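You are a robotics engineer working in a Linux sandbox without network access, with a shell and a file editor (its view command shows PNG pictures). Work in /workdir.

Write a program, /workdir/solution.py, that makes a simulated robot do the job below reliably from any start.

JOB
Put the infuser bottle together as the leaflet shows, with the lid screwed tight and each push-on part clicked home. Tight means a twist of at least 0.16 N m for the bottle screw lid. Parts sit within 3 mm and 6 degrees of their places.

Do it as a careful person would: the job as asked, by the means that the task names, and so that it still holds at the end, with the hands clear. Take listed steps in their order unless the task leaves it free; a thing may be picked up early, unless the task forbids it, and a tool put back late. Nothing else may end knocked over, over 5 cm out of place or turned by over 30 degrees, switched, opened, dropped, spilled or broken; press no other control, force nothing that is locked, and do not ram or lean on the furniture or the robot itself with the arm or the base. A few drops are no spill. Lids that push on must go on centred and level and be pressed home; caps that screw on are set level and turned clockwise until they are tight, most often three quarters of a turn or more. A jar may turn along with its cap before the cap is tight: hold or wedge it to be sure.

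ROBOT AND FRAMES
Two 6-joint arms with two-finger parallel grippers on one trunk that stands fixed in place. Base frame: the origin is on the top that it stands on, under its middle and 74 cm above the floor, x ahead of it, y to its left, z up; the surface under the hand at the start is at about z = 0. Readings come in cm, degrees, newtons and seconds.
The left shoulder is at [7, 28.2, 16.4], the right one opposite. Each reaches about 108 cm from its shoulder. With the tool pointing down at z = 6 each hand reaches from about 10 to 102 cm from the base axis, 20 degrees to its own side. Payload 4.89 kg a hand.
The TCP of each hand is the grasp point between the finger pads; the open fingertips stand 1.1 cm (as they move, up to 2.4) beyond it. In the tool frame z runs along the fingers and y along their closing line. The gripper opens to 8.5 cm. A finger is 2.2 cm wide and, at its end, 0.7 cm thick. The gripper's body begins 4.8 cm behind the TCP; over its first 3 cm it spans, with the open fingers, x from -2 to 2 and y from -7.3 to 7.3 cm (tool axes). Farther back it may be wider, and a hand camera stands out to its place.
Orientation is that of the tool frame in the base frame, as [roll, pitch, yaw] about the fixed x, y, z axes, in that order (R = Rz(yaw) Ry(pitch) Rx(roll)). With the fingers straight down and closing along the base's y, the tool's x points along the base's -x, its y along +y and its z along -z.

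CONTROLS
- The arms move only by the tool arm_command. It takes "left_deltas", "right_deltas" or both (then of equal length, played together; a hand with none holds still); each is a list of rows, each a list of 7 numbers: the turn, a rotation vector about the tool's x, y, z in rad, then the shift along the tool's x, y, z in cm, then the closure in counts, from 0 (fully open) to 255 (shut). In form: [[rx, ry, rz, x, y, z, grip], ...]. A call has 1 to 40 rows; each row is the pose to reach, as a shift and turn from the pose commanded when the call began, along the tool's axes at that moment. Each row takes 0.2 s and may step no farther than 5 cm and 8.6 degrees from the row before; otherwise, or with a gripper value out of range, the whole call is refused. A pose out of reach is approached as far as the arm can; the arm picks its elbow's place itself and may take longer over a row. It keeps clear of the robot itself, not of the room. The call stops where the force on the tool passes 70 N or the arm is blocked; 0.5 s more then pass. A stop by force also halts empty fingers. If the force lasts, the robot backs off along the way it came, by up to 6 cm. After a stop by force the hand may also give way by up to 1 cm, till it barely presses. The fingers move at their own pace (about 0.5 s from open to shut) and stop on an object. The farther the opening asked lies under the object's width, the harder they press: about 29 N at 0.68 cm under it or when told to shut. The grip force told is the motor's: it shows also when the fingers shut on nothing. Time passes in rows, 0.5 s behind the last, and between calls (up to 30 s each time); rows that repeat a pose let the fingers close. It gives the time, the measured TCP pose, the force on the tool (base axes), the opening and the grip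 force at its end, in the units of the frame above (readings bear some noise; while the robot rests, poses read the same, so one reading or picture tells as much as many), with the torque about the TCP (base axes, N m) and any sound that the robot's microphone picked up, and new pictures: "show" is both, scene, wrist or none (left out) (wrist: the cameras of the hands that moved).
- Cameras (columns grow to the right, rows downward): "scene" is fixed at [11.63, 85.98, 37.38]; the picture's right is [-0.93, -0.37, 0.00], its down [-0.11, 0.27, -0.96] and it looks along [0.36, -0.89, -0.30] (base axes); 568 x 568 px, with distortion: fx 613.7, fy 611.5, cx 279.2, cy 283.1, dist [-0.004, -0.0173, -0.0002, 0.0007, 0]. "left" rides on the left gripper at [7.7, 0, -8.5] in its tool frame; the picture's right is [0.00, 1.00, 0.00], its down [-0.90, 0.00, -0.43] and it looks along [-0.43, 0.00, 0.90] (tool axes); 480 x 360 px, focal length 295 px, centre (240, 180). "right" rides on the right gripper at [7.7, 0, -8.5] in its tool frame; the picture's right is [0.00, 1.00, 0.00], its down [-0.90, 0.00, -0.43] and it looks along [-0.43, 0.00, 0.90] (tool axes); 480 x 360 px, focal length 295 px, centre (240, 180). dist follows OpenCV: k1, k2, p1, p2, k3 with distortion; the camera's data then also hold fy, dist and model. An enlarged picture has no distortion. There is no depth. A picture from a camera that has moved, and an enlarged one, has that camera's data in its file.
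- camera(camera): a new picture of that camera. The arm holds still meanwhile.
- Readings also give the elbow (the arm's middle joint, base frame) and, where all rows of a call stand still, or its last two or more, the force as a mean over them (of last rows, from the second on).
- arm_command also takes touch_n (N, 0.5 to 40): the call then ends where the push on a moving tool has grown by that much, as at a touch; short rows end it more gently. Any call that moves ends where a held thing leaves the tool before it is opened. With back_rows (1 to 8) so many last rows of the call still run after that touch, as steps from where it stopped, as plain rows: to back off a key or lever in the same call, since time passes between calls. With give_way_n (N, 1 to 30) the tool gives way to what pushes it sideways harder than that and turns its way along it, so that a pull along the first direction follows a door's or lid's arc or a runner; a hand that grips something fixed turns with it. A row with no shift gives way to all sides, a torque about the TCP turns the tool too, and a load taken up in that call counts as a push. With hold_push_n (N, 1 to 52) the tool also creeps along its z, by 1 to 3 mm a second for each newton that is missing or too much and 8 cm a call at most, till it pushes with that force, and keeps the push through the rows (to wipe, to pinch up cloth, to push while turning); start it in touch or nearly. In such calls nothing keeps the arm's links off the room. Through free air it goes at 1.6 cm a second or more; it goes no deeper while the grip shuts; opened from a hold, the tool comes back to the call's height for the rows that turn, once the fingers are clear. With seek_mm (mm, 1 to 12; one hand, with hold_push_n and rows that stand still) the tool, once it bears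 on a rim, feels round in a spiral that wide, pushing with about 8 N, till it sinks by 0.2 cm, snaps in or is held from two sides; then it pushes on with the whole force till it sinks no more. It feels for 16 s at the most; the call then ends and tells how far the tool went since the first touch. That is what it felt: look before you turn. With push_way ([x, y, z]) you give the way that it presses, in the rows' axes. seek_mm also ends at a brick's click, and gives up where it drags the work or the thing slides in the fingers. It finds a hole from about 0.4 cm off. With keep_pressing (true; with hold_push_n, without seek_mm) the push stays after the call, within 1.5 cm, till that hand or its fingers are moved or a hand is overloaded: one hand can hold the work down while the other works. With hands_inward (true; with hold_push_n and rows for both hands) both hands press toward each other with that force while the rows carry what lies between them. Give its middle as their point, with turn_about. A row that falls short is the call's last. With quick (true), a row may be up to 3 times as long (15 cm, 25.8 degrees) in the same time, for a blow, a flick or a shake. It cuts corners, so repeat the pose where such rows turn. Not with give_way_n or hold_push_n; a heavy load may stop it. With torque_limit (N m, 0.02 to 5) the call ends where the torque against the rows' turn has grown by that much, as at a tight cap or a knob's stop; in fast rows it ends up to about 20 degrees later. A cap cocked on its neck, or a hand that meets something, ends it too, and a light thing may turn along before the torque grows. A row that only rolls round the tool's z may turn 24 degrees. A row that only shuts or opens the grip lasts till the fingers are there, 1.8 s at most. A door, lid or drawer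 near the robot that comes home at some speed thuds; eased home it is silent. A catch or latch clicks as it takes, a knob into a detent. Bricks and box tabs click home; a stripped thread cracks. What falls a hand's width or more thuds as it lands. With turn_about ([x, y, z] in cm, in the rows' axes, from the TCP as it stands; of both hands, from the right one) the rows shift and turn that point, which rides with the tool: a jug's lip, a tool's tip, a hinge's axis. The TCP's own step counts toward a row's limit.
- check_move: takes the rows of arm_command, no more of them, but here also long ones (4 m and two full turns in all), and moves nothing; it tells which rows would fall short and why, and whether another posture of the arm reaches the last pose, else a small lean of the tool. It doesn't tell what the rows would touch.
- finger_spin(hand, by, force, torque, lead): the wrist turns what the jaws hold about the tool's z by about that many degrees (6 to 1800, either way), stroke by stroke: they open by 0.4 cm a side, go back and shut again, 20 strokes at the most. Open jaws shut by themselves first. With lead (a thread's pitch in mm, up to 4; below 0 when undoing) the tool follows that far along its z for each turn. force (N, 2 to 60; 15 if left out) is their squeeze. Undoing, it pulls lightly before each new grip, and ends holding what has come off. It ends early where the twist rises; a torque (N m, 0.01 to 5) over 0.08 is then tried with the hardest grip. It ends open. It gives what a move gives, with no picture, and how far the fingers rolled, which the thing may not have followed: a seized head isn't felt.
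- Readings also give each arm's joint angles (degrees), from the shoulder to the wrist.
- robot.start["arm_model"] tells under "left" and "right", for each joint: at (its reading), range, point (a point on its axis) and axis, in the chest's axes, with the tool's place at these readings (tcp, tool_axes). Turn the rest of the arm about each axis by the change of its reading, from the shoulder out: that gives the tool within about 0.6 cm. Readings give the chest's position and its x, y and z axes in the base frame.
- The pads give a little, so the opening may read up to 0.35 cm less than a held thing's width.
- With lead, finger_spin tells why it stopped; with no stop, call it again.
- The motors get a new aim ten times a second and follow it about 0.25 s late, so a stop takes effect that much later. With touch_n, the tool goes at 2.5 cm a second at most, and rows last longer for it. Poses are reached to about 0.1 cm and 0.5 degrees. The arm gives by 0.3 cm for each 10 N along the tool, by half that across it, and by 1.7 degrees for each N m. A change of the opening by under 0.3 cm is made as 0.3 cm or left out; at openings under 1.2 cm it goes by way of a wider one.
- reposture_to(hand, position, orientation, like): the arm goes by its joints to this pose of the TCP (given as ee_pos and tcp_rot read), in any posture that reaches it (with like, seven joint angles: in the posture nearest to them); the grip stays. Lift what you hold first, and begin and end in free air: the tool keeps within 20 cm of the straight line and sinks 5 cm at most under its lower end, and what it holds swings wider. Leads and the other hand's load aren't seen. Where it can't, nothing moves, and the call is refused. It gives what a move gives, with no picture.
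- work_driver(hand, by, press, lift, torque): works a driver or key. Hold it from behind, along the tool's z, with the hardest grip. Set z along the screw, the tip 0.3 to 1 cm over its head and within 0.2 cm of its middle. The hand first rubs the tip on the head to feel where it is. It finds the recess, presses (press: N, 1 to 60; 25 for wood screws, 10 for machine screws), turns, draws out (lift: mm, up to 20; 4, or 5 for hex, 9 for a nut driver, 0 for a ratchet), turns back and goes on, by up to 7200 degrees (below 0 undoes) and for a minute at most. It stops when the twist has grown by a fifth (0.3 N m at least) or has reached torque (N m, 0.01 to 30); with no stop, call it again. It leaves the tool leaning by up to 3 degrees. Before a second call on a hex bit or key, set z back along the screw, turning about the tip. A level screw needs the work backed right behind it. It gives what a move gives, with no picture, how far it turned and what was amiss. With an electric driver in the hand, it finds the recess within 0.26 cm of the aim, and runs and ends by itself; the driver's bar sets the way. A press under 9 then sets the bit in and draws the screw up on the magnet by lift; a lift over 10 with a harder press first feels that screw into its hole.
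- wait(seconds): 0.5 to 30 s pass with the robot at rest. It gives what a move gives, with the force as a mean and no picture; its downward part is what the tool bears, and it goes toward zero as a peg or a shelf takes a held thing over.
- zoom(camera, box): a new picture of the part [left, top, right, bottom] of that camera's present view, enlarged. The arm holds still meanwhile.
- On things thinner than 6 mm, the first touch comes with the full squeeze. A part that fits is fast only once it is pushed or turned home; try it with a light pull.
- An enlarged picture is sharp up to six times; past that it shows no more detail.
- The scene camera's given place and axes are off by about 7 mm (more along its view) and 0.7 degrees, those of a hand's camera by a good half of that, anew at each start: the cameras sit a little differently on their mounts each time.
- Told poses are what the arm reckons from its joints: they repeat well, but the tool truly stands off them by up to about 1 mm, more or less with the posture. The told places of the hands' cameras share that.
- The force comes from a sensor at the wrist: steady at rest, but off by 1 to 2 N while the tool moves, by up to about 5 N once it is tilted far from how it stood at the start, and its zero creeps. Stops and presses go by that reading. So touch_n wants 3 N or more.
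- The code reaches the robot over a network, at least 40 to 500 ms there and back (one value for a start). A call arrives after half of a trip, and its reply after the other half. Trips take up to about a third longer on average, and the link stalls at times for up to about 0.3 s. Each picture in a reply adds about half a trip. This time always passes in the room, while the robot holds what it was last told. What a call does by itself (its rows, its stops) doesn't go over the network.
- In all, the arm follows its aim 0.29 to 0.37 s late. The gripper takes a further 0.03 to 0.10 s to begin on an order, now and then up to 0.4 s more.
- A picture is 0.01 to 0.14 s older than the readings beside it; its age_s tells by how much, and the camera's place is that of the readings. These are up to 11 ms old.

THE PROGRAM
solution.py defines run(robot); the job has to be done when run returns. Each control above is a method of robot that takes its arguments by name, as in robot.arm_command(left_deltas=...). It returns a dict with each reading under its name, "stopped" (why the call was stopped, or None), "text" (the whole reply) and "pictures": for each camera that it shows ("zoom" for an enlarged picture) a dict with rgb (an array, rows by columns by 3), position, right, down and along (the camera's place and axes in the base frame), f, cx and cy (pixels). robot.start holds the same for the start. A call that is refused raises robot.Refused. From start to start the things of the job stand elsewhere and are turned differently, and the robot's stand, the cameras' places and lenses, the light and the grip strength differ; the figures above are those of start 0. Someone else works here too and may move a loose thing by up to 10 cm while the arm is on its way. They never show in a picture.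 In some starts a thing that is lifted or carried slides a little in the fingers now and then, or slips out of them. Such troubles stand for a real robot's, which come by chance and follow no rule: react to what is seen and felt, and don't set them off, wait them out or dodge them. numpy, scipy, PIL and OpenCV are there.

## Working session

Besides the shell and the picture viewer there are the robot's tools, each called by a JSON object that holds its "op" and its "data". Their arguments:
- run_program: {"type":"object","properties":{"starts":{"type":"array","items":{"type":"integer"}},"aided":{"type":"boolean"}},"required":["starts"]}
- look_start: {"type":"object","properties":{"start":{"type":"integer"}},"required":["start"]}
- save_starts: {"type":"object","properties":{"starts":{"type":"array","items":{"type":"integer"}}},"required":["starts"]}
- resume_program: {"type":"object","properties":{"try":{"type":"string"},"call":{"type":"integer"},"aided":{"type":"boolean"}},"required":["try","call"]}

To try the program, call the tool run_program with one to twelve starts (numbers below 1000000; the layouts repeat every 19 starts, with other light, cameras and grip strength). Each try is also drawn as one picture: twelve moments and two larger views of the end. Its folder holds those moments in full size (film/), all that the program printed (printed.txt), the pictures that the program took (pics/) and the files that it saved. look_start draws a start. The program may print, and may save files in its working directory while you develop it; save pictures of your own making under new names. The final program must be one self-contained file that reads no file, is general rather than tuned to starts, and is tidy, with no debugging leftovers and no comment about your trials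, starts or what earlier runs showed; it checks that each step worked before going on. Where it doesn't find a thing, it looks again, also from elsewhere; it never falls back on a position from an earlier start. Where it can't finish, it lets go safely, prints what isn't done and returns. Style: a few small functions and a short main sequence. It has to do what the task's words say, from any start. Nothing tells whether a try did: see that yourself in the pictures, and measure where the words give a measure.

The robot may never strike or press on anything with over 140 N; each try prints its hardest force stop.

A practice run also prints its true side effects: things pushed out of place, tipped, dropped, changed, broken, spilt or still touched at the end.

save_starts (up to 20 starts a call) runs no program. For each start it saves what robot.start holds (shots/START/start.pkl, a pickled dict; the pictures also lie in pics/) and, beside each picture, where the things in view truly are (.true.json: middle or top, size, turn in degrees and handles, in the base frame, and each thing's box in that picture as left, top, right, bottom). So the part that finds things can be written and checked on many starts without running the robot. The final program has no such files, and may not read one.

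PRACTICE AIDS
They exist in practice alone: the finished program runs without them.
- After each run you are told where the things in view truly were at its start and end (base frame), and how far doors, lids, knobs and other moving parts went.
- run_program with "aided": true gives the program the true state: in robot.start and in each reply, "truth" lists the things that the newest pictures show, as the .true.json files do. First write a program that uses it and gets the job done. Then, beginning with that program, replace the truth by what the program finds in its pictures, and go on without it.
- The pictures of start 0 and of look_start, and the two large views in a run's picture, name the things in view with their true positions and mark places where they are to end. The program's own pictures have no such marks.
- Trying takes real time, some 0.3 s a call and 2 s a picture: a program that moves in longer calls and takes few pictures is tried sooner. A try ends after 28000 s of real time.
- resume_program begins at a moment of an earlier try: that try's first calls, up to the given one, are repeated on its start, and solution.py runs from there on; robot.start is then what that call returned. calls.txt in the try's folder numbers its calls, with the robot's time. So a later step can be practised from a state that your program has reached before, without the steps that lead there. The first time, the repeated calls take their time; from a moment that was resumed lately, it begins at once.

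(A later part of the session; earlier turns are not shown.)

```bash
cd /workdir && cat src/3_find.py src/4_arm.py src/5_bench.py
```

```text
def likeness(part, pose, view, reach):
    """How well the part's colour fills its outline and stops there, at the best place within reach of the pose."""
    cell = view.scale(pose.middle) * part.grain * 1.1
    centre, half, margin = view.project(pose.middle), 32, int(reach / part.grain / 1.1)
    dots = np.round((view.project(part.surface(pose)) - centre) / cell).astype(int)
    shape = np.zeros((2 * half + 1, 2 * half + 1), np.float32)
    shape[tuple(np.clip(dots + half, 0, 2 * half).T[::-1])] = 1
    rim = cv2.dilate(shape, np.ones((2 * max(2, int(0.3 / part.grain)) + 1,) * 2)) - shape
    steps = np.arange(-half - margin, half + margin + 1) * cell
    patch = cv2.remap(view.mask(part.colour), *np.float32(np.meshgrid(steps + centre[0], steps + centre[1])),
                      cv2.INTER_LINEAR)
    scores = cv2.matchTemplate(patch, shape / shape.sum() - rim / rim.sum(), cv2.TM_CCORR)
    _, score, _, spot = cv2.minMaxLoc(scores)
    return score, Pose(view.ground(centre + (np.array(spot) - margin) * cell, pose.middle[2]), pose.axis)


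def guesses(part, views, rests, top):
    """Resting poses in which the part would explain a patch of its colour, the likeliest first."""
    found = []
    for view in views:
        _, _, stats, centres = cv2.connectedComponentsWithStats(np.uint8(view.mask(part.colour)))
        for (*_, width, height, area), centre in zip(stats[1:], centres[1:]):
            spot = view.ground(centre, BOARD_TOP + rests[0][1])
            scale = view.scale(spot)
            extent = max(width, height) / scale
            if area / scale ** 2 < 0.5 * part.radius * part.height or not part.size < extent < 6 * part.size + 8:
                continue
            if not top.could_hold(spot):
                continue
            for tilt, rise in rests:
                middle, reach = view.ground(centre, top.height(spot) + rise), 0.5 + max(extent / 2 - part.radius, 0)
                yaws = range(0, 360, 15 if part.size > 4 else 30) if 1 < tilt < 179 else [0]
                found += best_first(likeness(part, Pose(middle, heading(yaw, tilt)), view, reach) for yaw in yaws)[:4]
    distinct = []
    for score, pose in best_first(found):
        near = [other for other in distinct if np.linalg.norm(pose.middle - other.middle) < 1]
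        if score > 0.3 and len(near) < 5 and all(angle(pose.axis, other.axis) > 25 for other in near):
            distinct.append(pose)
    return distinct


def sightings(part, views, rests, top, close):
    """Poses in which the close or wide views may show the part, with scores."""
    found, before = [], part.pose
    for guess in guesses(part, views, rests, top)[:10]:
        part.pose = guess
        showing = [view for view in views if view.shows(part.surface(guess)[::99]).mean() > 0.8]
        if showing:
            score = fit(part, showing, loosely(0.4, 0.4, 7 if close or 1 < guess.tilt < 179 else 3))
            score *= np.mean([likeness(part, part.pose, view, 0.3)[0] for view in showing])
            if part in (LID, CAP) and guess.tilt > 179:
                score *= 1.3  # the hollow adds faint edges, which lower the share that is found
            found.append((score / (1 + ((part.pose.middle[2] - guess.middle[2]) / 0.8) ** 4), part.pose))
    part.pose = before
    return found


def neck_first(pose, views):
    """The body's pose, turned end for end if the fine lines of its thread show at the other end."""
    neck = np.array([circle(2.2, z, 0.3)[0] for z in np.arange(5.3, 7.1, 0.1)]) @ pose.frame.T
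    views = [view for view in views if view.shows(np.array([BODY.at(1, pose), BODY.at(14, pose)])).all()]
    here, there = (sum(np.median(np.abs(np.diff(sample(view.log[..., 1], view.project(pose.middle + end)), axis=0)))
                       for view in views) for end in (neck, -neck))
    return Pose(pose.middle, -pose.axis) if there > 1.2 * here else pose


def handle_direction(views):
    """The direction in which the carry loop's handle stands out."""
    bend = np.radians(np.arange(-90, 91, 15))
    centres = np.array([(x, 0, 0.1) for x in (3.1, 3.4, 3.7, 4) * 2 + (4.35,) * len(bend)])
    outward = np.array([(0, 1, 0)] * 4 + [(0, -1, 0)] * 4 + [(np.cos(a), np.sin(a), 0) for a in bend])
    shape = np.vstack([centres + outward * radius for radius in (0.95, 1.25, 0.65, 1.55)])
    signs = np.repeat([1, 1, -1, -1], len(centres))
    yaws = np.arange(-180, 180, 0.5)
    points = np.vstack([shape @ (LOOP.pose.frame @ turn(UP * a)).T for a in np.radians(yaws)]) + LOOP.pose.middle
    votes = np.zeros(len(yaws))
    for view in views:
        purple = sample(view.mask('purple'), view.project(points).reshape(len(yaws), -1, 2))
        votes += (purple - 0.5) * view.shows(points).reshape(purple.shape) @ signs
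    return yaws[np.argmax(gaussian_filter1d(votes, 3, mode='wrap'))]


def coverage(views, points, colour):
    """For each point of a grid, the share of the views that show it in which it has this colour."""
    shown = np.array([view.shows(points.reshape(-1, 3)).reshape(points.shape[:2]) for view in views])
    found = np.array([sample(view.mask(colour), view.project(points)) for view in views])
    return (shown * found).sum(axis=0) / np.maximum(shown.sum(axis=0), 1)


class Worktop:
    """The board, the low fittings on it, and the leaflet, tumblers and wall round it."""

    def __init__(self, views):
        x, y = np.meshgrid(np.arange(6, 62, 0.25), np.arange(-60, 60, 0.25), indexing='ij')
        points = np.dstack([x, y, np.full(x.shape, BOARD_TOP)])
        wood = coverage(views, points, 'wood')
        board = cv2.boxFilter(coverage(views, points, 'grey') - wood, -1, (305, 121), borderType=cv2.BORDER_CONSTANT)
        self.centre = points.reshape(-1, 3)[np.argmax(board), :2]
        self.fittings = points[(wood > 0.45) & (self.beyond(points).T < -1)]
        across = points[:1] * [0, 1, 0] + [self.centre[0] + 20.5, 0, 4.3]
        page = coverage(views, across, 'grey') - coverage(views, across, 'wood')
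        self.leaflet = y[0, np.argmax(cv2.boxFilter(page, -1, (169, 1), borderType=cv2.BORDER_CONSTANT))]

    def beyond(self, points):
        """How far the points lie outside the board's outline."""
        return outside(*(np.abs(points[..., :2] - self.centre) - [15, 38]).T)

    def height(self, point):
        return BOARD_TOP if self.beyond(point) < 0 else 0.0

    def distance(self, points):
        """How far the points are above the top, and how far from the leaflet, the tumblers and the wall."""
        ahead, aside, z = points[:, 0] - self.centre[0], np.abs(points[:, 1] - self.centre[1]), points[:, 2]
        leaflet = outside((17.6 - ahead) * 0.83 + z * 0.56, np.abs(points[:, 1] - self.leaflet) - 22.5, z - 26.5)
        tumblers = outside(17 - ahead, 42 - aside, z - 9.5)
        below = np.minimum(z, outside(self.beyond(points), z - BOARD_TOP))
        return below, np.min([leaflet, tumblers, 37 - ahead], axis=0)

    def could_hold(self, point):
        ahead, aside = point[0] - self.centre[0], abs(point[1] - self.centre[1])
        beside_leaflet = abs(point[1] - self.leaflet) > 21 and aside < 43
        return point[0] > 0 and ahead < 36 and aside < 65 and (ahead < 17.6 or beside_leaflet)


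# ---------------------------------------------------------------- moving

JOINTS = [0, 1, 3, 4, 5, 6]
WRIST = 24
LEFT_THE_TOOL = 'the held thing left the tool'


def hand_balls(width):
    """Balls (x, y, z, radius) in the tool's frame that make up the hand at this opening."""
    tip, half = fingertip(width), width / 2
    side = [(x, half + 0.35, tip - 0.35, 0.35) for x in (-0.75, 0, 0.75)]
    side += [(x, half + 0.65, tip - back, 0.75) for x in (-0.4, 0.4) for back in (1.3, 2.3, 3.3)]
    side += [(0, half + 1.2, tip - 4.3, 1.4), (0, half + 2.3, tip - 5.2, 1.4), (0, 1.8, -7, 2),
             (0, 4.2 + half / 2, -5.4 - half / 5, 1.5), (0, 5.2 + half / 5, -6.4 - half / 2, 1.6),
             (7.75, 1.1, -10.15, 2.3), (5, 0, -11.5, 2), (-4.1, 0.8, -10.3, 2.1)]
    stem = [(0, 0, -9, 3.9), (0, 0, -12, 3.9), (0, 0, -15, 4.5), (0, 0, -19, 4.8), (0, 0, -WRIST, 6)]
    return np.vstack([side, np.multiply(side, [1, -1, 1, 1]), stem])


class Arm:
    """An arm with its gripper and camera, and the part that it holds."""

    def __init__(self, robot, side):
        start, model = robot.start, robot.start['arm_model'][side]
        chest, origin = np.array(start['chest axes']), start['chest position']
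        self.robot, self.side, self.sign = robot, side, 1 if side == 'left' else -1
        self.zero, self.limits, points, axes = (np.array(model[k])[JOINTS] for k in ('at', 'range', 'point', 'axis'))
        self.points, self.axes = points @ chest + origin, unit(axes @ chest)
        self.tcp, self.tool = model['tcp'] @ chest + origin, (model['tool_axes'] @ chest).T
        self.limits[[2, 4], 0], self.limits[2, 1] = 10, 160
        self.load, self.held, self.loose, self.steadying, self.clicks = None, None, 8.5, False, 0
        self.home = np.array([44, 42 * self.sign, 30])
        self.parked = self.balls(self.inverse(self.home, pointing(0)), 8.5)
        self.read(start)
        camera = start['pictures'][side]
        self.opening, self.f, self.eye = self.width, camera['f'], (camera['position'] - self.p) @ self.R
        self.lens = self.R.T @ np.column_stack([camera[key] for key in ('right', 'down', 'along')])

    def read(self, reply):
        self.p, self.joints, self.width, self.moment = (
            np.array(reply[f'{self.side}_{key}']) for key in ('ee_pos', 'joint angles', 'width', 'moment'))
        self.R = Rotation.from_euler('xyz', reply[f'{self.side}_tcp_rot'], degrees=True).as_matrix()
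        self.joints, self.stopped = self.joints[JOINTS], reply['stopped']
        self.roll = -self.sign * self.joints[5]
        self.clicks += 'snap' in str(reply.get('heard'))
        if self.load:
            self.load.pose = self.held.moved(self.R, self.p)

    def hold(self, part):
        """Notes that the part, where it is now, moves with the hand."""
        self.load, self.held = part, part.pose.moved(self.R.T, -self.p @ self.R)

    def lose_load(self):
        part, self.load = self.load, None
        part.pose = None
        raise Trouble(f'the {part.name} slipped out of the fingers')

    def forward(self, joints):
        """The tool's pose, and the joints' points and axes, at these joint angles."""
        R, shift, points, axes = np.eye(3), np.zeros(3), [], []
        for point, axis, change in zip(self.points, self.axes, np.radians(joints - self.zero)):
            points.append(R @ point + shift)
            axes.append(R @ axis)
            R = R @ turn(axis * change)
            shift = points[-1] - R @ point
        return R @ self.tcp + shift, R @ self.tool, np.array(points), np.array(axes)

    def inverse(self, p, R, spare=4):
        """The joint angles for this pose of the tool, so far from their limits, or None."""
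        wrist = (p - WRIST * R[:, 2] - self.points[0])[:2]
        swivel = -self.sign * azimuth(wrist) - np.degrees(np.arcsin(min(13.3 / np.linalg.norm(wrist), 1)))
        joints = np.array([swivel, 0, 100, 100, 90, 0])
        for _ in range(30):
            now, axes_now, points, axes = self.forward(joints)
            error = np.r_[(p - now) / 30, rotation_vector(R @ axes_now.T)]
            if np.abs(error).max() < 1e-3:
                joints[5] = wrapped(joints[5])
                within = (joints > self.limits[:, 0] + spare) & (joints < self.limits[:, 1] - spare)
                return joints if within.all() and abs(joints[0] - swivel) < 25 else None
            jacobian = np.hstack([np.cross(axes, now - points) / 30, axes])
            change = np.linalg.solve(jacobian @ jacobian.T + 1e-4 * np.eye(6), jacobian @ error)
            joints += np.degrees(change) * min(1, 0.6 / np.abs(change).max())
        return None

    def through(self, stops):
        """Joint angles a row apart that lead through the stops; none if a stop is out of reach."""
        if any(joints is None for joints in stops):
            return []
        path = []
        for a, b in zip(stops, stops[1:]):
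            places = [self.forward(joints)[0] for joints in np.linspace(a, b, 9)]
            turned = np.linalg.norm((b - a) @ self.forward((a + b) / 2)[3])
            rows = max(2 * np.linalg.norm(np.diff(places, axis=0), axis=1).max(), turned / 6, *np.abs(b - a) / 6)
            path += [*np.linspace(a, b, int(rows + 0.9) + 1)[1:], b] if rows > 0.1 else []
        return path or stops[-1:]

    def hand(self, p, R, width):
        """The balls of the hand and the points of its load, with the tool in this pose."""
        balls = hand_balls(width)
        if self.load:
            balls = np.vstack([balls, np.pad(self.load.surface(self.held)[::37], ((0, 0), (0, 1)))])
        return np.column_stack([balls[:, :3] @ R.T + p, balls[:, 3]])

    def balls(self, joints, width):
        """The balls of the hand, its load and the arm's links at these joint angles."""
        p, R, points, _ = self.forward(joints)
        bends = [points[0] - 8 * UP, *points[:2], points[2] + points[1] - points[0], *points[2:5], p - WRIST * R[:, 2]]
        links = np.vstack([np.linspace(a, b, int(np.linalg.norm(b - a) / 5) + 2) for a, b in zip(bends, bends[1:])])
        return np.vstack([self.hand(p, R, width), np.pad(links, ((0, 0), (0, 1)), constant_values=5.5)])

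    def rows(self, poses):
        grip = int(np.clip(round(255 * (1 - self.opening / 8.5)), 0, 255))
        rows, last = [], np.zeros(3)
        for p, R in poses:
            short = rotation_vector(self.R.T @ R)
            last = min(short, short - 2 * np.pi * unit(short + 1e-9), key=lambda v: np.linalg.norm(v - last))
            rows.append([*last.tolist(), *((p - self.p) @ self.R).tolist(), grip])
        return {f'{self.side}_deltas': rows}

    def allows(self, poses):
        """Whether the robot can take the tool through these poses."""
        reply = self.robot.check_move(**self.rows(poses[::-1][::len(poses) // 20 + 1][::-1]))
        return not reply.get(f'{self.side} hand would fall short')

    def follow(self, poses, **options):
        """Takes the tool through the poses; tells why, if it was stopped on the way."""
        for start in range(0, len(poses), 40):
            try:
                self.read(self.robot.arm_command(**self.rows(poses[start:start + 40]), **options))
            except self.robot.Refused as refusal:
                raise Trouble(f'a move of the {self.side} arm was refused: {refusal}')
            pinched = abs(self.width - self.opening) > 0.12 or self.load is RING and self.opening > 1
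            if self.load and (not pinched or LEFT_THE_TOOL in str(self.stopped)):
                self.lose_load()
            if self.stopped:
                break
        return self.stopped

    def line(self, p, R, step=3.0):
        shift, rotation = p - self.p, rotation_vector(R @ self.R.T)
        count = int(max(np.linalg.norm(shift) / step, np.degrees(np.linalg.norm(rotation)) / 7)) + 1
        return [(self.p + shift * k, turn(rotation * k) @ self.R) for k in np.linspace(0, 1, count + 1)[1:]]

    def go(self, p, R):
        """Moves straight to the pose and settles exactly there; if it can't, it goes back."""
        start = self.p, self.R
        for _ in range(3):
            stopped = self.follow(self.line(p, R) + [(p, R)])
            if stopped and LEFT_THE_TOOL not in stopped or np.linalg.norm(self.p - p) < 0.04:
                break
        if np.linalg.norm(self.p - p) > 0.5:
            self.follow(self.line(*start))
            raise Trouble(f'the {self.side} arm was held up: {stopped or "it fell short"}')

    def feel(self, p, step, force=4):
        """Moves toward the point until the tool touches something; tells by how much it fell short."""
        self.follow(self.line(p, self.R, step), touch_n=force)
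        return np.linalg.norm(p - self.p)

    def back_off(self, distance):
        self.go(self.p - self.R[:, 2] * distance, self.R)

    def lift(self, distance):
        self.go(self.p + UP * distance, self.R)

    def stay(self, rows, **options):
        self.follow([(self.p, self.R)] * rows, **options)

    def grip(self, *openings):
        for self.opening in openings:
            self.stay(3)

    def view(self, point=None, size=0.0):
        """A picture from this hand's camera: all of it, or enlarged to show so much round the point."""
        centre, half = np.array([240, 180]), 180
        if size:
            seen = ((point - self.p) @ self.R - self.eye) @ self.lens
            half = np.clip(self.f * size / max(seen[2], 1), 30, 180)
            centre = centre + self.f * seen[:2] / max(seen[2], 1)
        size = np.array([half * 8 / 3, half * 2])
        corner = np.clip(centre - size / 2, 0, [480, 360] - size)
        reply = self.robot.zoom(camera=self.side, box=[int(v) for v in (*corner, *corner + size)])
        return View(self, reply['pictures']['zoom'])


class Bench:
    """Both arms, what stands round them, and the parts that are on the bottle so far."""

    def __init__(self, robot):
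        self.arms, self.top, self.bottle = [Arm(robot, 'left'), Arm(robot, 'right')], None, [BOOT]
        self.random, self.caution = np.random.default_rng(0), 0.5

    def other(self, arm):
        return self.arms[arm is self.arms[0]]

    def nearer(self, point):
        """The arm on the point's side, with the other one out of its way."""
        arm = self.arms[int(point[1] < 0)]
        self.park(self.other(arm))
        return arm

    def gaps(self, arm, joints, width, touch=(), alone=False):
        """How far the arm at these joint angles is from each thing; alone, with the other arm parked.

        The fingers may touch the given parts, and their tips and the load may come close to the top.
        """
        balls, other = arm.balls(joints, width), self.other(arm)
        points, radii, shoulder = balls[:, :3], balls[:, 3], arm.forward(joints)[2][1]
        others = other.parked if alone else other.balls(other.joints, other.width)
        gaps = [(cdist(points, others[:, :3]) - others[:, 3]).min(axis=1),
                np.linalg.norm(points - shoulder, axis=1) - 8.5 + 99 * (radii >= 2)]
        gaps += [part.distance(points) + 99 * (part in touch) * (radii < 1.6)
                 for part in PARTS if part.pose and part is not arm.load]
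        if LOOP.pose and LOOP is not arm.load:
            gaps.append(HANDLE.distance(points, handle_pose()))
        if self.top:
            below, around = self.top.distance(points)
            gaps += [around - self.caution, radii + (below - radii) * np.where(radii < 1, 10, 1)]
        return (gaps - radii).min(axis=1)

    def clearance(self, arm, joints, *args, **options):
        return -np.inf if joints is None else self.gaps(arm, joints, *args, **options).min()

    def route(self, arm, p, R):
        """Poses that lead to this one, well clear of all that isn't close to the start or the end; or None."""
        def gaps(joints):
            return np.minimum(self.gaps(arm, joints, arm.width), self.gaps(arm, joints, arm.opening))

        last = arm.inverse(p, R, 2)
        if last is None:
            return None
        at_ends, width = np.minimum(gaps(arm.joints), gaps(last)), max(arm.width, arm.opening)
        heights = (0, 12, 17, 22, 27, 33)[int(np.linalg.norm(p - arm.p) > 12):]
        for margin, retreat, height in product((2.3, 1.3), (0, 7), heights):
            ends = [(q - S[:, 2] * retreat, S) for q, S in ((arm.p, arm.R), (p, R))]
            raised = [(q + UP * max(0, height - (arm.hand(q, S, width) @ [0, 0, 1, -1]).min()), S) for q, S in ends]
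            stops = [arm.inverse(*pose, -1) for pose in (ends[0], *raised, ends[1])]
            path = arm.through([arm.joints, *stops, last])
            if path and all((gaps(joints) > np.minimum(margin, at_ends - 0.25)).all() for joints in path):
                poses = [arm.forward(joints)[:2] for joints in path[:-2]] + [(p, R)] * 2
                return poses if arm.allows(poses) else None
        return None

    def travel(self, arm, p, R):
        """Takes the tool to the pose if there is a clear way; tells whether there was."""
        poses = self.route(arm, p, R)
        if poses and arm.follow(poses):
            self.caution += 1.5
            raise Trouble(f'the {arm.side} arm was held up: {arm.stopped}')
        return poses is not None

    def park(self, arm):
        """Takes the arm to its own side; if it is hemmed in, by way of steps to where there is more room."""
        places = arm.home + np.array([[0, 0, 0], [-4, -6 * arm.sign, 4], [2, 6 * arm.sign, 8]])
        for _ in range(4):
            if np.linalg.norm(arm.p - arm.home) < 2 or any(self.travel(arm, p, pointing(0)) for p in places):
                return
            steps = arm.p + self.random.uniform([-12, -12, 0], [12, 12, 16], (60, 3))
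            roomiest = best_first((self.clearance(arm, arm.inverse(p, arm.R), arm.width), p) for p in steps)
            for _, p in roomiest[:15]:
                if self.travel(arm, p, arm.R):
                    break
        raise Trouble(f'the {arm.side} arm has no clear way back')

    def view_from(self, arm, p, R, point, size):
        """A view of the point with the tool in this pose; None if it can't go there."""
        if self.clearance(arm, arm.inverse(p, R), arm.opening) > 1.5 and self.travel(arm, p, R):
            return arm.view(point, size)
        return None

    def look(self, arm, point, R, direction, distance, size=0.0):
        """A view of the point from so far, along a direction in the tool's frame; None if the hand can't go there."""
        p = point - R @ (unit(np.array(direction, float)) * distance + arm.eye)
        return self.view_from(arm, p, R, point, size)

    def look_round(self, arm, part, p, R, count):
        """So many views of the part from beside this pose of the tool, and one from the pose, where the tool stays."""
        tall = part.pose.tilt < 25 and part.height > 4 * part.radius
        subject = (part.at(part.height - 1), part.radius + 1.8) if tall else (part.pose.middle, part.size + 1)
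        shifts = ([-6, 0, -2], [-2, 6, -2], [-2, -6, -2], [3, 0, -5])
        views = first(count, (self.view_from(arm, p + R @ shift, R, *subject) for shift in shifts))
        if not self.travel(arm, p, R):
            raise Trouble(f'the {arm.side} arm has no clear way to the {part.name}')
        return views + [arm.view(*subject)]

    def survey(self, stations):
        """Wide views from both hands, at stations (x, y toward the hand's side, lean)."""
        views = []
        for arm in self.arms:
            self.park(self.other(arm))
            arm.grip(8.5)
            views += [arm.view() for x, y, lean in stations
                      if self.travel(arm, np.array([x, y * arm.sign, 33]), pointing(0, lean))]
        self.park(arm)
        return views

    def calibrate(self, arm):
        """Finds how the arm's camera sits from views of the boot; tells whether that worked."""
        before = arm.eye, arm.lens, BOOT.pose
        self.park(self.other(arm))
        views = [self.look(arm, BOOT.pose.middle, pointing(yaw * arm.sign), [-back, side, 1], distance, 4.5)
                 for yaw, back, side, distance in ((-100, .2, .35, 22), (-100, .6, -.35, 36), (0, .2, 0, 38),
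                                                   (0, .6, 0, 24), (50, .2, -.35, 22), (50, .6, .25, 25))]
        agreed = [fit_mount(arm, [view for view in views if view]) for _ in range(3)][-1]
        if not agreed:
            arm.eye, arm.lens, BOOT.pose = before
        return agreed
```

```bash
cd /workdir && cat dev/hooks.py dev/build.py dev/verdict.py tmp/t5.py; ls runs/054_start110
```

```text
# ================================================================ practice hooks (not in the final program)
import pickle as _pk, time as _tm, traceback as _tb
np.set_printoptions(precision=2, suppress=True, linewidth=200)
_N = {'bottle boot':BOOT,'bottle body':BODY,'grip sleeve':SLEEVE,'carry loop':LOOP,'infuser basket':BASKET,'ice stick':STICK,'ice stick stopper':STOPPER,'strainer':STRAINER,'seal ring':RING,'bottle screw lid':LID,'drinking spout':SPOUT,'spout cap':CAP}
_T, _S, _REC = {}, dict(calls=0, clock=0, depth=0, bench=None, view=0), []
class _Robot:
    def __init__(s, r): s.r, s.start, s.Refused = r, r.start, r.Refused
    def __getattr__(s, name):
        def call(**kw):
            rep = getattr(s.r, name)(**kw)
            _S['calls'] += 1; _S['clock'] = rep.get('clock', _S['clock'])
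            if _S['calls'] > 1500 or _S['clock'] > 3000 or _tm.process_time() > 1200: raise RuntimeError('watchdog')
            if name == 'zoom':
                for t in rep.get('truth') or []:
                    if t['name'] in _N: _T[_N[t['name']].name] = t
            if name == 'check_move':
                for k in rep:
                    if 'fall short' in k and rep[k]: _say('check:', rep[k][:40], '...', rep[k][rep[k].find('(') :][:110])
            if name == 'arm_command':
                side = 'left' if 'left_deltas' in kw else 'right'
                opts = {k: v for k, v in kw.items() if 'deltas' not in k}
                rows = kw[side + '_deltas']; still = len(rows) == 3 and np.abs(np.array(rows)[:, :6]).max() < 1e-6
                if still: opts['grip'] = round(8.5 * (1 - rows[0][6] / 255), 2); opts['gf'] = rep[side + '_grip_force']
                opts.pop('push_way', 0)
                if rep['stopped'] or rep.get('heard') or opts:
                    w = rep[side + '_width']
                    _say(' ', side[0], opts, 'p', np.array(rep[side + '_ee_pos']), 'tip %.2f' % (rep[side + '_ee_pos'][2] - fingertip(w)), 'w', w, 'F', rep[side + '_wrist_force'], 'Mz', rep[side + '_moment'][2], 'j6', rep[side + '_joint angles'][6], (rep['stopped'] or '')[:60], rep.get('heard') or '')
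            return rep
        return call
_LOG = open('log.txt', 'w')
def _say(*a): print('[%d %.0fs]' % (_S['calls'], _S['clock']) + ' ' * _S['depth'], *a, file=_LOG, flush=True)
def _err(part):
    t = _T.get(part.name)
    if not part.pose: return 'none' + (f" true {t['centre']} tilt {t['tilt']}" if t else '')
    s = f'{part.pose.middle} tilt {part.pose.tilt:.1f}'
    if t:
        c = np.array(t['centre'], float)
        if part is LOOP: c = c - 1.5 * heading(t['yaw']) - [0, 0, .1]
        s += f" err {part.pose.middle - c} true tilt {t['tilt']}"
        if part is LOOP: s += f" yaw {part.yaw} true {t['yaw']}"
        elif part.pose.tilt > 20: s += f" az {azimuth(part.pose.axis):.0f} true yaw {t['yaw']}"
    return s
def _trace(name, quiet=False):
    f = globals()[name]
    def g(*a, **k):
        parts = [x.part if isinstance(x, Step) else x for x in (*a, *[y[0] for y in a if isinstance(y, list) and len(y) == 1]) if isinstance(x, (Step, Part))] or [x.load for x in a if isinstance(x, Arm) and x.load]
        if not quiet: _say('>', name, *[p.name for p in parts], *[x.side for x in a if isinstance(x, Arm)])
        _S['depth'] += 1
        try: r = f(*a, **k)
        except Trouble as e:
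            _S['depth'] -= 1; _say('!', name, e); raise
        _S['depth'] -= 1
        if name == 'identify' and len(a[1]) > 1:
            for p in a[1]:
                if p.name in _T and not (p.pose and p.pose.tilt < 5 and _T[p.name]['tilt'] < 5 and np.linalg.norm(p.pose.middle - _T[p.name]['centre']) < .4 + 1.6 * (p is LOOP)): _say('= seen', p.name, _err(p), 'true', _T[p.name]['centre'])
        elif quiet: _say('=', name, *[p.name + ' ' + _err(p) for p in parts[:1]], '->', (r[0].side, r[1].style, 'w %.2f' % r[1].width) if isinstance(r, tuple) else '' if isinstance(r, View) else r)
        return r
    globals()[name] = g
_fit0, _view0 = fit, Arm.view
def _view(arm, *a):
    v = _view0(arm, *a); v.n = _S['view']; _S['view'] += 1; v.truth = dict(_T); return v
Arm.view = _view
_init0 = View.__init__
def _init(s, arm, picture):
    _init0(s, arm, picture); s.pic = picture
View.__init__ = _init
def fit(part, views, doubt):
    import sys
    who = sys._getframe(1).f_code.co_name
    if who == 'refit': who = sys._getframe(2).f_code.co_name
    before = {p.name: (p.pose.middle, p.pose.axis) for p in PARTS if p.pose}
    r = _fit0(part, views, doubt)
    if who == 'sightings' and any(f.name == 'look_again' for f in _tb.extract_stack()) and r > 0.25:
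        _say('cand', part.name, 'score %.2f' % r, 'lik %.2f' % np.mean([likeness(part, part.pose, v, .3)[0] for v in views]), _err(part))
    if who not in ('sightings', 'fit_mount'):
        _say('fit', who, part.name, [v.n for v in views], 'score %.2f' % r, 'moved', part.pose.middle - before[part.name][0], _err(part))
    if who != 'fit_mount':
        for v in views:
            if not hasattr(v, 'kept'):
                v.kept = 1
                _REC.append(dict(n=v.n, who=who, part=part.name, poses=before, side=v.arm.side, p=v.p, R=v.R, w=float(v.width), eye=v.arm.eye, lens=v.arm.lens, truth=v.truth,
                                 pic=dict(f=v.pic['f'], cx=v.pic['cx'], cy=v.pic['cy'], png=cv2.imencode('.png', v.pic['rgb'])[1])))
    return r
_hd0 = handle_direction
def handle_direction(views):
    r = _hd0(views); _say('handle', r, 'true', _T.get('carry loop', {}).get('yaw')); return r
for _n in TRACE.split(): _trace(_n)
for _n in QUIET.split(): _trace(_n, True)
_mount0, _stock0, _run0 = mount, take_stock, run
def _dump(bench):
    st = dict(poses={p.name: p.pose and (p.pose.middle, p.pose.axis) for p in PARTS}, bottle=[p.name for p in bench.bottle], yaw=LOOP.yaw, top=bench.top.__dict__,
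              arms=[(a.eye, a.lens, a.opening) for a in bench.arms], start={k: bench.arms[0].robot.start[k] for k in ('arm_model',)}, f=bench.arms[0].f)
    _pk.dump(st, open('state_%d.pkl' % _S['calls'], 'wb'))
def mount(bench, step):
    _dump(bench)
    r = _mount0(bench, step)
    if r and step.part is STICK and 'ice stick' not in _T: _say('STICK off %.2f' % np.hypot(*(STICK.pose.middle - BASKET.pose.middle)[:2]))
    if r and step.part is STICK and 'ice stick' in _T:
        _say('STICK off %.2f' % np.hypot(*(STICK.pose.middle - BASKET.pose.middle)[:2]), 'true', np.subtract(_T['ice stick']['centre'], _T['basket']['centre'])[:2])
    return r
def take_stock(bench):
    if not RESUME:
        _stock0(bench)
        for a in bench.arms: _say('mount', a.side, a.eye)
        return
    st = _S['state']; byname = {p.name: p for p in PARTS}
    for n, q in st['poses'].items(): byname[n].pose = q and Pose(*q)
    LOOP.yaw = st.get('yaw', -90)
    bench.bottle = [byname[n] for n in st['bottle']]
    bench.top = Worktop.__new__(Worktop); bench.top.__dict__.update(st['top'])
    for a, (a.eye, a.lens, a.opening) in ((a, x) for a, x in zip(bench.arms, st['arms'])): pass
    STEPS[:] = [s for s in STEPS if s.part not in bench.bottle]
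def run(robot):
    r = _Robot(robot)
    if RESUME:
        st = _S['state'] = _pk.loads(bytes.fromhex(RESUME)); _S['calls'] = st['calls']
        z = np.zeros(3)
        r.start = {**robot.start, **st['start'], 'pictures': {s: dict(f=st['f'], position=z, right=z, down=z, along=z) for s in ('left', 'right')}}
    t = _tm.process_time()
    try: _run0(r)
    except Exception as e: _say(_tb.format_exc() if not isinstance(e, Trouble) else ''); print('EXC', repr(e))
    finally:
        _pk.dump(_REC, open('views.pkl', 'wb')); _say('END cpu %.0f' % (_tm.process_time() - t))
"""python dev/build.py [final | RUNDIR CALL] [extra.py]"""
import sys,glob,pickle,os
src=''.join(open(f).read() for f in sorted(glob.glob('/workdir/src/*.py')))
args=[a for a in sys.argv[1:] if not a.endswith('.py')]; extra=[a for a in sys.argv[1:] if a.endswith('.py')]
if args!=['final']:
    res=''
    if args:
        st=pickle.load(open(f'{args[0]}/state_{args[1]}.pkl','rb')); st['calls']=int(args[1]); res=pickle.dumps(st).hex()
    src+=f'\nRESUME={res!r}\n'+open('/workdir/dev/trace.txt').read()+open('/workdir/dev/hooks.py').read()+''.join(open(e).read() for e in extra)
compile(src,'solution.py','exec')
open('/workdir/solution.py','w').write(src); print(len(src.splitlines()),'lines')
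import sys,glob,re
for d in sorted(glob.glob('/workdir/runs/'+sys.argv[1]+'*'),key=lambda s:int(s.split('start')[-1])):
    cur=None; snaps=[]; mz=[]; other=[]; tro=[]
    for l in open(d+'/log.txt'):
        m=re.search(r'> (?:approach|recover) (.*)',l)
        if m: cur=m.group(1).strip()
        if 'snap' in l: snaps.append(cur[:5]+':'+(re.search(r'hold_push_n.: (\d+)',l) or [0,'t'])[1])
        if cur=='lid' and 'hold_push' in l: mz.append(float(re.search(r'Mz (\S+)',l).group(1)))
        for w in ('thud','crack'):
            if l.rstrip().endswith(w): other.append(w+':'+str(cur))
        if '! mount' in l or '! recover' in l or '! align' in l: tro.append(l.split('!')[1].strip()[:60])
        if '> press' in l and cur not in('stopper',) or '> centre_stick' in l or '> stroke' in l: other.append(l.split('>')[1].strip())
    print(d.split('/')[-1], ' '.join(snaps), 'Mz %.2f-%.2f'%(mz[0],mz[-1]) if mz else '', other or '', tro[:6] or '')
exec(open('/workdir/dev/off.py').read())
import re
for run in sorted(glob.glob('runs/054_start*')):
    run=run[5:]; R=recs(run); L=open(f'runs/{run}/log.txt').read()
    off=re.findall(r'STICK off ([\d.]+)',L)
    vs=[v for v in R.values() if v.who=='locate_bottle' and v.part is BASKET and 'stopper' in v.d['poses'] and v.d['poses']['stopper'][0][2]>15 and v.d['poses']['strainer'][0][2]>15][-3:]
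    if not vs: print(run,'none'); continue
    setposes(vs[0]); STRAINER.pose=None
    refit(BASKET,vs,loosely(.12,.05,0)); fit(BASKET,vs,loosely(.06,.05,0))
    STICK.pose=Pose([*BASKET.pose.middle[:2],12.05]); STOPPER.pose=Pose([*BASKET.pose.middle[:2],16.36])
    s=fit(STOPPER,vs[:2],loosely(.2,.05,0)); s=fit(STOPPER,vs[:2],loosely(.06,.05,0))
    d=(STOPPER.pose.middle-BASKET.pose.middle)[:2]; t=vs[-1].d['truth']
    print(run,off,'after stopper %.2f'%np.hypot(*d),d,'score %.2f'%s, t and np.subtract(t['ice stick']['centre'],t['basket']['centre'])[:2], 'centred' if '> centre_stick' in L else '')
calls.txt
film
film.png
log.txt
pics
printed.txt
solution.py
state_104.pkl
state_143.pkl
state_192.pkl
state_237.pkl
state_281.pkl
state_325.pkl
state_379.pkl
state_416.pkl
state_476.pkl
state_546.pkl
state_590.pkl
state_623.pkl
state_70.pkl
views.pkl
```

```bash
cd /workdir && grep -v "check:\|'grip': 8.5\|cand\|fit approach" runs/054_start110/log.txt | awk '/approach ice stick/{f=1} /approach strainer/{f=0} f' | cut -c1-220; cat dev/trace.txt; grep -h "STICK off" runs/046*/log.txt runs/037*/log.txt | head -20; cat dev/sub.py
```

```text
[281 468s]  > approach ice stick
[283 468s]   = plan_grasp ice stick [31.39  3.76  4.87] tilt 0.2 -> ('left', (330, 0, 5), 'w 2.20')
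[289 475s]  > pick ice stick left
[293 482s]     l {'touch_n': 4} p [31.4   3.75 10.49] tip 8.14 w 3.38 F [0.3, -0.3, -0.3] Mz 0.0 j6 9.3  
[295 485s]     l {'grip': 2.5, 'gf': 0.0} p [31.39  3.75 10.47] tip 8.06 w 2.51 F [-0.2, -0.7, -0.2] Mz -0.02 j6 9.6  
[296 487s]     l {'grip': 1.73, 'gf': 17.8} p [31.39  3.75 10.48] tip 8.05 w 2.2 F [-0.2, -0.7, 0.0] Mz -0.02 j6 9.6  
[297 489s]  > carry_over ice stick left
[306 498s]   fit locate_bottle basket [57, 58, 59] score 0.52 moved [0.01 0.   0.02] [ 33.67 -11.01  12.67] tilt 0.0
[306 498s]   fit locate_bottle basket [57, 58, 59] score 0.52 moved [0.01 0.   0.03] [ 33.67 -11.01  12.68] tilt 0.0
[306 498s]   fit locate_bottle basket [57, 58, 59] score 0.51 moved [-0.    0.    0.01] [ 33.67 -11.01  12.68] tilt 0.0
[307 498s]    fit check_load ice stick [60] score 0.50 moved [-0.01  0.03  0.04] [ 33.68 -10.98  23.54] tilt 0.1
[307 498s]    fit check_load ice stick [60] score 0.51 moved [-0.01  0.04  0.06] [ 33.67 -10.97  23.55] tilt 0.1
[307 498s]    fit check_load ice stick [60] score 0.51 moved [-0.04  0.06  0.11] [ 33.65 -10.95  23.61] tilt 0.2
[307 498s]   = check_load ice stick [ 33.69 -11.01  23.49] tilt 0.3 -> 
[308 501s]  > lower ice stick left
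[310 512s]     l {'touch_n': 4} p [ 33.66 -11.03  22.14] tip 19.71 w 2.2 F [0.2, -0.2, -0.1] Mz 0.0 j6 4.4  
[311 515s]     l {'touch_n': 4} p [ 33.69 -10.96  20.04] tip 17.61 w 2.2 F [0.2, -0.5, -0.6] Mz -0.01 j6 4.4  
[315 521s]    l {'grip': 2.37, 'gf': 0.1} p [ 33.67 -10.96  20.06] tip 17.64 w 2.39 F [0.2, -0.1, 0.1] Mz -0.02 j6 4.5  
[324 530s]   fit is_seated ice stick [61, 62] score 0.42 moved [ 0.21 -0.08 -0.02] [ 33.88 -11.09  12.02] tilt 2.3
[324 530s]   fit is_seated ice stick [61, 62] score 0.27 moved [ 0.    0.06 -0.39] [ 33.67 -10.94  12.25] tilt 0.7
[324 530s]   fit is_seated ice stick [61, 62] score 0.38 moved [ 0.24  0.05 -1.2 ] [ 33.91 -10.96  12.04] tilt 2.3
[324 530s]   fit locate_bottle basket [61, 62] score 0.51 moved [ 0.01 -0.01  0.04] [ 33.68 -11.02  12.69] tilt 0.0
[324 530s]   fit locate_bottle basket [61, 62] score 0.51 moved [ 0.01 -0.01  0.04] [ 33.68 -11.02  12.69] tilt 0.0
[324 530s]   fit locate_bottle basket [61, 62] score 0.53 moved [-0.    0.    0.02] [ 33.68 -11.02  12.71] tilt 0.0
[324 530s]   fit stick_is_centred ice stick [61, 62] score 0.35 moved [0.09 0.02 0.01] [ 33.77 -10.99  12.05] tilt 0.0
[324 530s]   fit stick_is_centred ice stick [61, 62] score 0.36 moved [-0.  0.  0.] [ 33.77 -10.99  12.06] tilt 0.0
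[324 530s]  = is_seated ice stick [ 33.77 -10.99  12.06] tilt 0.0 -> True
[325 533s] = mount ice stick [ 33.77 -10.99  12.06] tilt 0.0 -> True
[325 533s] STICK off 0.10
[325 533s]  > approach stopper
[333 550s]   = identify stopper [ 33.68 -47.41   1.85] tilt 0.4 -> True
[335 550s]   = plan_grasp stopper [ 33.68 -47.41   1.85] tilt 0.4 -> ('right', (285, 0, 0.68), 'w 1.17')
[341 562s]  > pick stopper right
[345 569s]     r {'touch_n': 4} p [ 33.67 -47.44   4.72] tip 2.30 w 2.39 F [-0.1, -1.0, 1.2] Mz 0.02 j6 35.6  
[347 572s]     r {'grip': 1.5, 'gf': 0.1} p [ 33.67 -47.4    4.76] tip 2.31 w 1.52 F [0.1, -0.5, 0.5] Mz 0.01 j6 35.5  
[348 574s]     r {'grip': 0.83, 'gf': 14.0} p [ 33.67 -47.4    4.77] tip 2.32 w 1.22 F [-0.1, -0.3, 0.8] Mz 0.01 j6 35.6  
[350 577s]  > carry_over stopper right
[359 587s]   fit locate_bottle ice stick [67, 68, 69] score 0.33 moved [-0.06 -0.02 -0.04] [ 33.7  -11.01  12.  ] tilt 0.0
[359 587s]   fit locate_bottle ice stick [67, 68, 69] score 0.33 moved [-0.07 -0.02 -0.03] [ 33.7  -11.01  12.01] tilt 0.0
[359 587s]   fit locate_bottle ice stick [67, 68, 69] score 0.34 moved [ 0.01 -0.01 -0.02] [ 33.71 -11.02  11.98] tilt 0.0
[360 587s]    fit check_load stopper [70] score 0.75 moved [ 0.01 -0.03 -0.03] [ 33.78 -11.03  20.69] tilt 0.3
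[360 587s]    fit check_load stopper [70] score 0.76 moved [ 0.02 -0.03 -0.04] [ 33.79 -11.03  20.68] tilt 0.3
[360 587s]    fit check_load stopper [70] score 0.79 moved [ 0.03 -0.03 -0.06] [ 33.8  -11.03  20.66] tilt 0.8
[360 587s]   = check_load stopper [ 33.77 -11.01  20.72] tilt 0.1 -> 
[361 590s]  > lower stopper right
[363 596s]     r {'touch_n': 4} p [ 33.66 -11.    19.86] tip 17.41 w 1.22 F [-0.3, -0.9, 2.5] Mz 0.0 j6 29.1  
[367 602s]    r {'grip': 1.7, 'gf': 0.1} p [ 33.68 -11.01  19.95] tip 17.50 w 1.67 F [0.2, -0.6, 1.3] Mz -0.02 j6 29.1  
[367 602s]  > press stopper right
[371 608s]     r {'grip': 0.0, 'gf': 29.8} p [ 33.61 -11.04  22.79] tip 20.37 w 0.0 F [0.0, -0.9, 1.1] Mz -0.01 j6 29.1  
[375 618s]     r {'touch_n': 4} p [ 33.73 -10.97  19.86] tip 17.44 w 0.0 F [0.5, -0.7, 2.4] Mz 0.0 j6 29.2 stopped in row 23 (right hand): the force on the tool change 
[376 621s]     r {'hold_push_n': 14} p [ 33.76 -10.86  19.77] tip 17.35 w 0.0 F [-0.6, -0.6, 15.7] Mz -0.02 j6 29.3  
[377 624s]     r {'hold_push_n': 22} p [ 33.79 -10.87  19.63] tip 17.21 w 0.0 F [-1.0, -0.8, 21.0] Mz -0.01 j6 29.2  snap
[379 627s] = mount stopper [ 33.7  -11.02  17.08] tilt 0.1 -> True
TRACE='search approach pick put_down carry_over lower press stroke_down centre_stick press_round stroke_outward hold_bottle screw_tight recover align_handle'
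QUIET='identify plan_grasp is_seated mount check_load look_on_bottle'
[403 586s] STICK off 0.09 true [0.  0.1]
[351 417s] STICK off 0.02 true [0. 0.]
[402 654s] STICK off 0.08 true [0. 0.]
[412 575s] STICK off 0.01 true [0. 0.]
[480 693s] STICK off 0.01 true [-0.1 -0.1]
[383 502s] STICK off 0.02 true [-0.1  0. ]
[541 785s] STICK off 0.13 true [0.1 0.1]
[493 728s] STICK off 0.09 true [0. 0.]
[518 728s] STICK off 0.11 true [-0.1 -0.1]
[420 622s] STICK off 0.04 true [0. 0.]
[435 620s] STICK off 0.06 true [-0.1  0. ]
def sub(p,*pairs):
    s=open(p).read()
    for a,b in pairs:
        assert s.count(a)==1,(p,a,s.count(a)); s=s.replace(a,b)
    open(p,'w').write(s)
def block(p,name,new):
    s=open(p).read(); i=s.index('\ndef '+name+'(')+1; j=s.index('\n\n\n',i) if '\n\n\n' in s[i:] else len(s.rstrip('\n'))
    open(p,'w').write(s[:i]+new.strip('\n')+s[j:])
```

```bash
cd /workdir && grep -v "check:\|'grip': 8.5\|cand\|fit approach" runs/046_start106/log.txt | awk '/approach ice stick/{f=1} /approach strainer/{f=0} f' | cut -c1-200 | tail -70
```

```text
[559 814s]     r {'touch_n': 4} p [ 49.38 -20.83   4.81] tip 2.39 w 2.4 F [0.3, -1.2, 1.6] Mz 0.01 j6 10.0  
[563 818s]     r {'grip': 1.5, 'gf': 0.0} p [ 49.38 -20.75   4.8 ] tip 2.35 w 1.48 F [0.2, -1.2, 1.4] Mz -0.01 j6 9.7  
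[564 820s]     r {'grip': 0.83, 'gf': 12.1} p [ 49.38 -20.75   4.8 ] tip 2.35 w 1.21 F [0.1, -1.1, 1.3] Mz -0.02 j6 9.7  
[566 822s]  > carry_over stopper right
[568 825s]     r {} p [44.72 -1.65 22.37] tip 19.95 w 2.4 F [-0.1, -1.6, 0.6] Mz -0.02 j6 12.3  thud
[568 825s]   DROP stopper at [44.72 -1.65 22.37] row 7 of 13
[568 825s]  ! carry_over the stopper slipped out of the fingers
[568 825s] ! mount the stopper slipped out of the fingers
[568 825s] > recover stopper
[600 854s]  = seen stopper [36.17  0.65  2.06] tilt 0.8 err [-0.03  0.25  0.16] true tilt 180 true [36.2, 0.4, 1.9]
[600 854s]  > search stopper
[606 889s]   = identify stopper [36.1   0.39  2.19] tilt 0.5 err [-0.1  -0.01  0.29] true tilt 180 -> True
[612 907s]   = identify stopper [36.22  0.44  1.87] tilt 179.0 err [ 0.02  0.04 -0.03] true tilt 180 az -177 true yaw -143.0 -> True
[612 907s]  > approach stopper
[619 922s]   = identify stopper [36.2   0.41  1.85] tilt 176.0 err [ 0.    0.01 -0.05] true tilt 180 az 158 true yaw -143.0 -> True
[623 933s]   = plan_grasp stopper [36.2   0.41  1.85] tilt 176.0 err [ 0.    0.01 -0.05] true tilt 180 az 158 true yaw -143.0 -> ('right', (300, -54, 0.68), 'w 2.20')
[629 940s]  > pick stopper right
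[633 945s]     r {'touch_n': 4} p [36.97 -1.    3.43] tip 1.08 w 3.32 F [0.5, -1.7, 2.3] Mz -0.01 j6 63.6  
[637 950s]     r {'grip': 1.7, 'gf': 17.8} p [37.03 -0.91  3.44] tip 1.01 w 2.16 F [0.0, -3.1, 2.3] Mz -0.13 j6 64.5  
[638 951s]  > put_down stopper right
[641 957s]    fit check_load stopper [116] score 0.40 moved [ 0.01  0.   -0.01] [ 44.53 -16.74   3.36] tilt 114.7 err [-0.07 -0.04 -0.04] true tilt 114 az -81 true yaw -167.0
[641 957s]    fit check_load stopper [116] score 0.41 moved [ 0.01  0.   -0.02] [ 44.52 -16.74   3.35] tilt 114.7 err [-0.08 -0.04 -0.05] true tilt 114 az -81 true yaw -167.0
[641 957s]    fit check_load stopper [116] score 0.41 moved [ 0.01  0.   -0.02] [ 44.52 -16.74   3.36] tilt 114.6 err [-0.08 -0.04 -0.04] true tilt 114 az -81 true yaw -167.0
[641 957s]   = check_load stopper [ 44.52 -16.74   3.37] tilt 114.7 err [-0.08 -0.04 -0.03] true tilt 114 az -81 true yaw -167.0 -> 
[645 964s]     r {'touch_n': 4} p [ 44.43 -16.08   3.88] tip 1.45 w 2.16 F [-0.4, -0.8, 1.8] Mz 0.02 j6 103.4 stopped in row 13 (right hand): the force on the tool change 
[646 966s]     r {'grip': 2.07, 'gf': 2.2} p [ 44.43 -16.09   3.87] tip 1.44 w 2.19 F [0.0, -1.0, 1.5] Mz 0.01 j6 103.4  
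[647 967s]     r {'grip': 2.47, 'gf': 0.1} p [ 44.43 -16.09   3.87] tip 1.45 w 2.45 F [-0.1, -1.1, 1.8] Mz 0.01 j6 103.4  
[648 969s]     r {'grip': 3.3, 'gf': 0.0} p [ 44.43 -16.08   3.86] tip 1.51 w 3.32 F [-0.3, -1.1, 1.5] Mz 0.01 j6 103.4  
[651 973s] = mount stopper [ 44.53 -16.8    1.77] tilt 114.7 err [-0.07 -0.1  -1.63] true tilt 114 az -81 true yaw -167.0 -> False
[651 973s]  > approach stopper
[657 980s]   = identify stopper [ 44.4  -16.69   1.8 ] tilt 114.8 err [0.   0.11 0.  ] true tilt 114 az -84 true yaw -169.0 -> True
[659 980s]   = plan_grasp stopper [ 44.4  -16.69   1.8 ] tilt 114.8 err [0.   0.11 0.  ] true tilt 114 az -84 true yaw -169.0 -> ('right', (180, -54, 0.68), 'w 2.20')
[665 987s]  > pick stopper right
[669 993s]     r {'touch_n': 4} p [ 44.49 -17.99   3.32] tip 0.97 w 3.28 F [-0.8, -1.9, 2.3] Mz -0.07 j6 60.5  
[673 998s]     r {'grip': 1.7, 'gf': 18.1} p [ 44.51 -18.01   3.31] tip 0.88 w 2.16 F [0.1, -2.3, 1.9] Mz 0.03 j6 60.4  
[676 1001s]  > put_down stopper right
[679 1009s]    fit check_load stopper [121] score 0.51 moved [ 0.05 -0.02 -0.01] [ 44.53 -16.73   3.91] tilt 10.8 err [-0.07  0.07  0.01] true tilt 12
[679 1009s]    fit check_load stopper [121] score 0.52 moved [ 0.06 -0.02 -0.01] [ 44.54 -16.73   3.91] tilt 10.8 err [-0.06  0.07  0.01] true tilt 12
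[679 1009s]    fit check_load stopper [121] score 0.57 moved [ 0.18 -0.03 -0.02] [ 44.66 -16.74   3.9 ] tilt 11.2 err [ 0.06  0.06 -0.  ] true tilt 12
[679 1009s]   = check_load stopper [ 44.48 -16.71   3.92] tilt 10.4 err [-0.12  0.09  0.02] true tilt 12 -> 
[683 1015s]     r {'touch_n': 4} p [ 42.8  -16.58   3.33] tip 0.90 w 2.16 F [-0.4, -0.4, 1.7] Mz 0.06 j6 26.1 stopped in row 11 (right hand): the force on the tool change 
[684 1017s]     r {'grip': 2.07, 'gf': 2.3} p [ 42.8  -16.58   3.33] tip 0.90 w 2.16 F [-0.4, -0.9, 1.0] Mz 0.08 j6 26.1  
[685 1019s]     r {'grip': 2.47, 'gf': 0.1} p [ 42.8  -16.58   3.33] tip 0.91 w 2.45 F [-0.6, -0.7, 1.1] Mz 0.06 j6 26.1  
[686 1020s]     r {'grip': 3.3, 'gf': 0.1} p [ 42.8  -16.58   3.33] tip 0.98 w 3.32 F [-0.5, -0.9, 1.0] Mz 0.08 j6 26.1  
[688 1023s] = mount stopper [ 44.5  -16.69   2.41] tilt 10.4 err [-0.1   0.11 -1.49] true tilt 12 -> False
[688 1023s]  > approach stopper
[694 1036s]   = identify stopper [ 44.34 -16.72   1.9 ] tilt 0.1 err [-0.06  0.08 -0.  ] true tilt 0 -> True
[696 1036s]   = plan_grasp stopper [ 44.34 -16.72   1.9 ] tilt 0.1 err [-0.06  0.08 -0.  ] true tilt 0 -> ('right', (30, 0, 0.68), 'w 1.17')
[702 1045s]  > pick stopper right
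[706 1050s]     r {'touch_n': 4} p [ 44.29 -16.72   4.79] tip 2.37 w 2.31 F [-0.6, -0.7, 1.4] Mz 0.0 j6 -13.3  
[708 1053s]     r {'grip': 1.5, 'gf': 0.0} p [ 44.3  -16.72   4.79] tip 2.34 w 1.51 F [0.4, -1.1, 1.2] Mz -0.01 j6 -13.5  
[709 1054s]     r {'grip': 0.83, 'gf': 14.1} p [ 44.3  -16.72   4.8 ] tip 2.35 w 1.21 F [0.3, -1.2, 1.0] Mz -0.01 j6 -13.5  
[710 1056s]  > carry_over stopper right
[719 1062s]   fit locate_bottle ice stick [126, 127, 128] score 0.41 moved [-0.01 -0.06 -0.02] [33.62  4.18 12.02] tilt 0.0 err [-0.08  0.08 -0.08] true tilt 0
[719 1062s]   fit locate_bottle ice stick [126, 127, 128] score 0.41 moved [-0.01 -0.06 -0.02] [33.62  4.18 12.02] tilt 0.0 err [-0.08  0.08 -0.08] true tilt 0
[719 1062s]   fit locate_bottle ice stick [126, 127, 128] score 0.41 moved [ 0.    0.   -0.01] [33.62  4.18 12.01] tilt 0.0 err [-0.08  0.08 -0.09] true tilt 0
[720 1062s]    fit check_load stopper [129] score 0.68 moved [-0.01  0.03 -0.03] [33.59  4.27 20.68] tilt 0.1 err [-0.01  0.07 -0.02] true tilt 0
[720 1062s]    fit check_load stopper [129] score 0.68 moved [-0.01  0.03 -0.03] [33.59  4.27 20.68] tilt 0.1 err [-0.01  0.07 -0.02] true tilt 0
[720 1062s]    fit check_load stopper [129] score 0.69 moved [ 0.    0.05 -0.07] [33.6   4.29 20.64] tilt 0.2 err [ 0.    0.09 -0.06] true tilt 0
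[720 1062s]   = check_load stopper [33.6   4.24 20.71] tilt 0.1 err [-0.    0.04  0.01] true tilt 0 -> 
[723 1067s]  > lower stopper right
[727 1074s]     r {'touch_n': 4} p [33.59  4.23 19.92] tip 17.47 w 1.21 F [-1.0, -1.2, 3.4] Mz 0.02 j6 -15.1  
[731 1079s]    r {'grip': 1.7, 'gf': 0.0} p [33.56  4.14 19.96] tip 17.52 w 1.68 F [-0.7, -0.6, 2.3] Mz -0.02 j6 -15.1  
[731 1079s]  > press stopper right
[733 1082s]     r {'grip': 0.0, 'gf': 29.4} p [33.57  4.17 22.77] tip 20.35 w 0.0 F [-0.3, -0.9, 1.1] Mz -0.02 j6 -15.1  
[736 1089s]     r {'touch_n': 4} p [33.61  4.22 19.92] tip 17.50 w 0.0 F [-0.7, -0.9, 3.0] Mz 0.0 j6 -15.3 stopped in row 23 (right hand): the force on the tool change 
[737 1092s]     r {'hold_push_n': 14} p [33.64  4.27 19.82] tip 17.40 w 0.0 F [-0.7, -2.3, 12.8] Mz -0.02 j6 -15.3  
[738 1094s]     r {'hold_push_n': 22} p [33.7   4.28 19.67] tip 17.25 w 0.0 F [-1.1, -1.8, 21.8] Mz -0.01 j6 -15.3  snap
[740 1096s] = mount stopper [33.59  4.14 17.06] tilt 0.4 err [-0.01 -0.06 -3.64] true tilt 0 -> True
[740 1096s] RESULT ok stopper 199 calls
```

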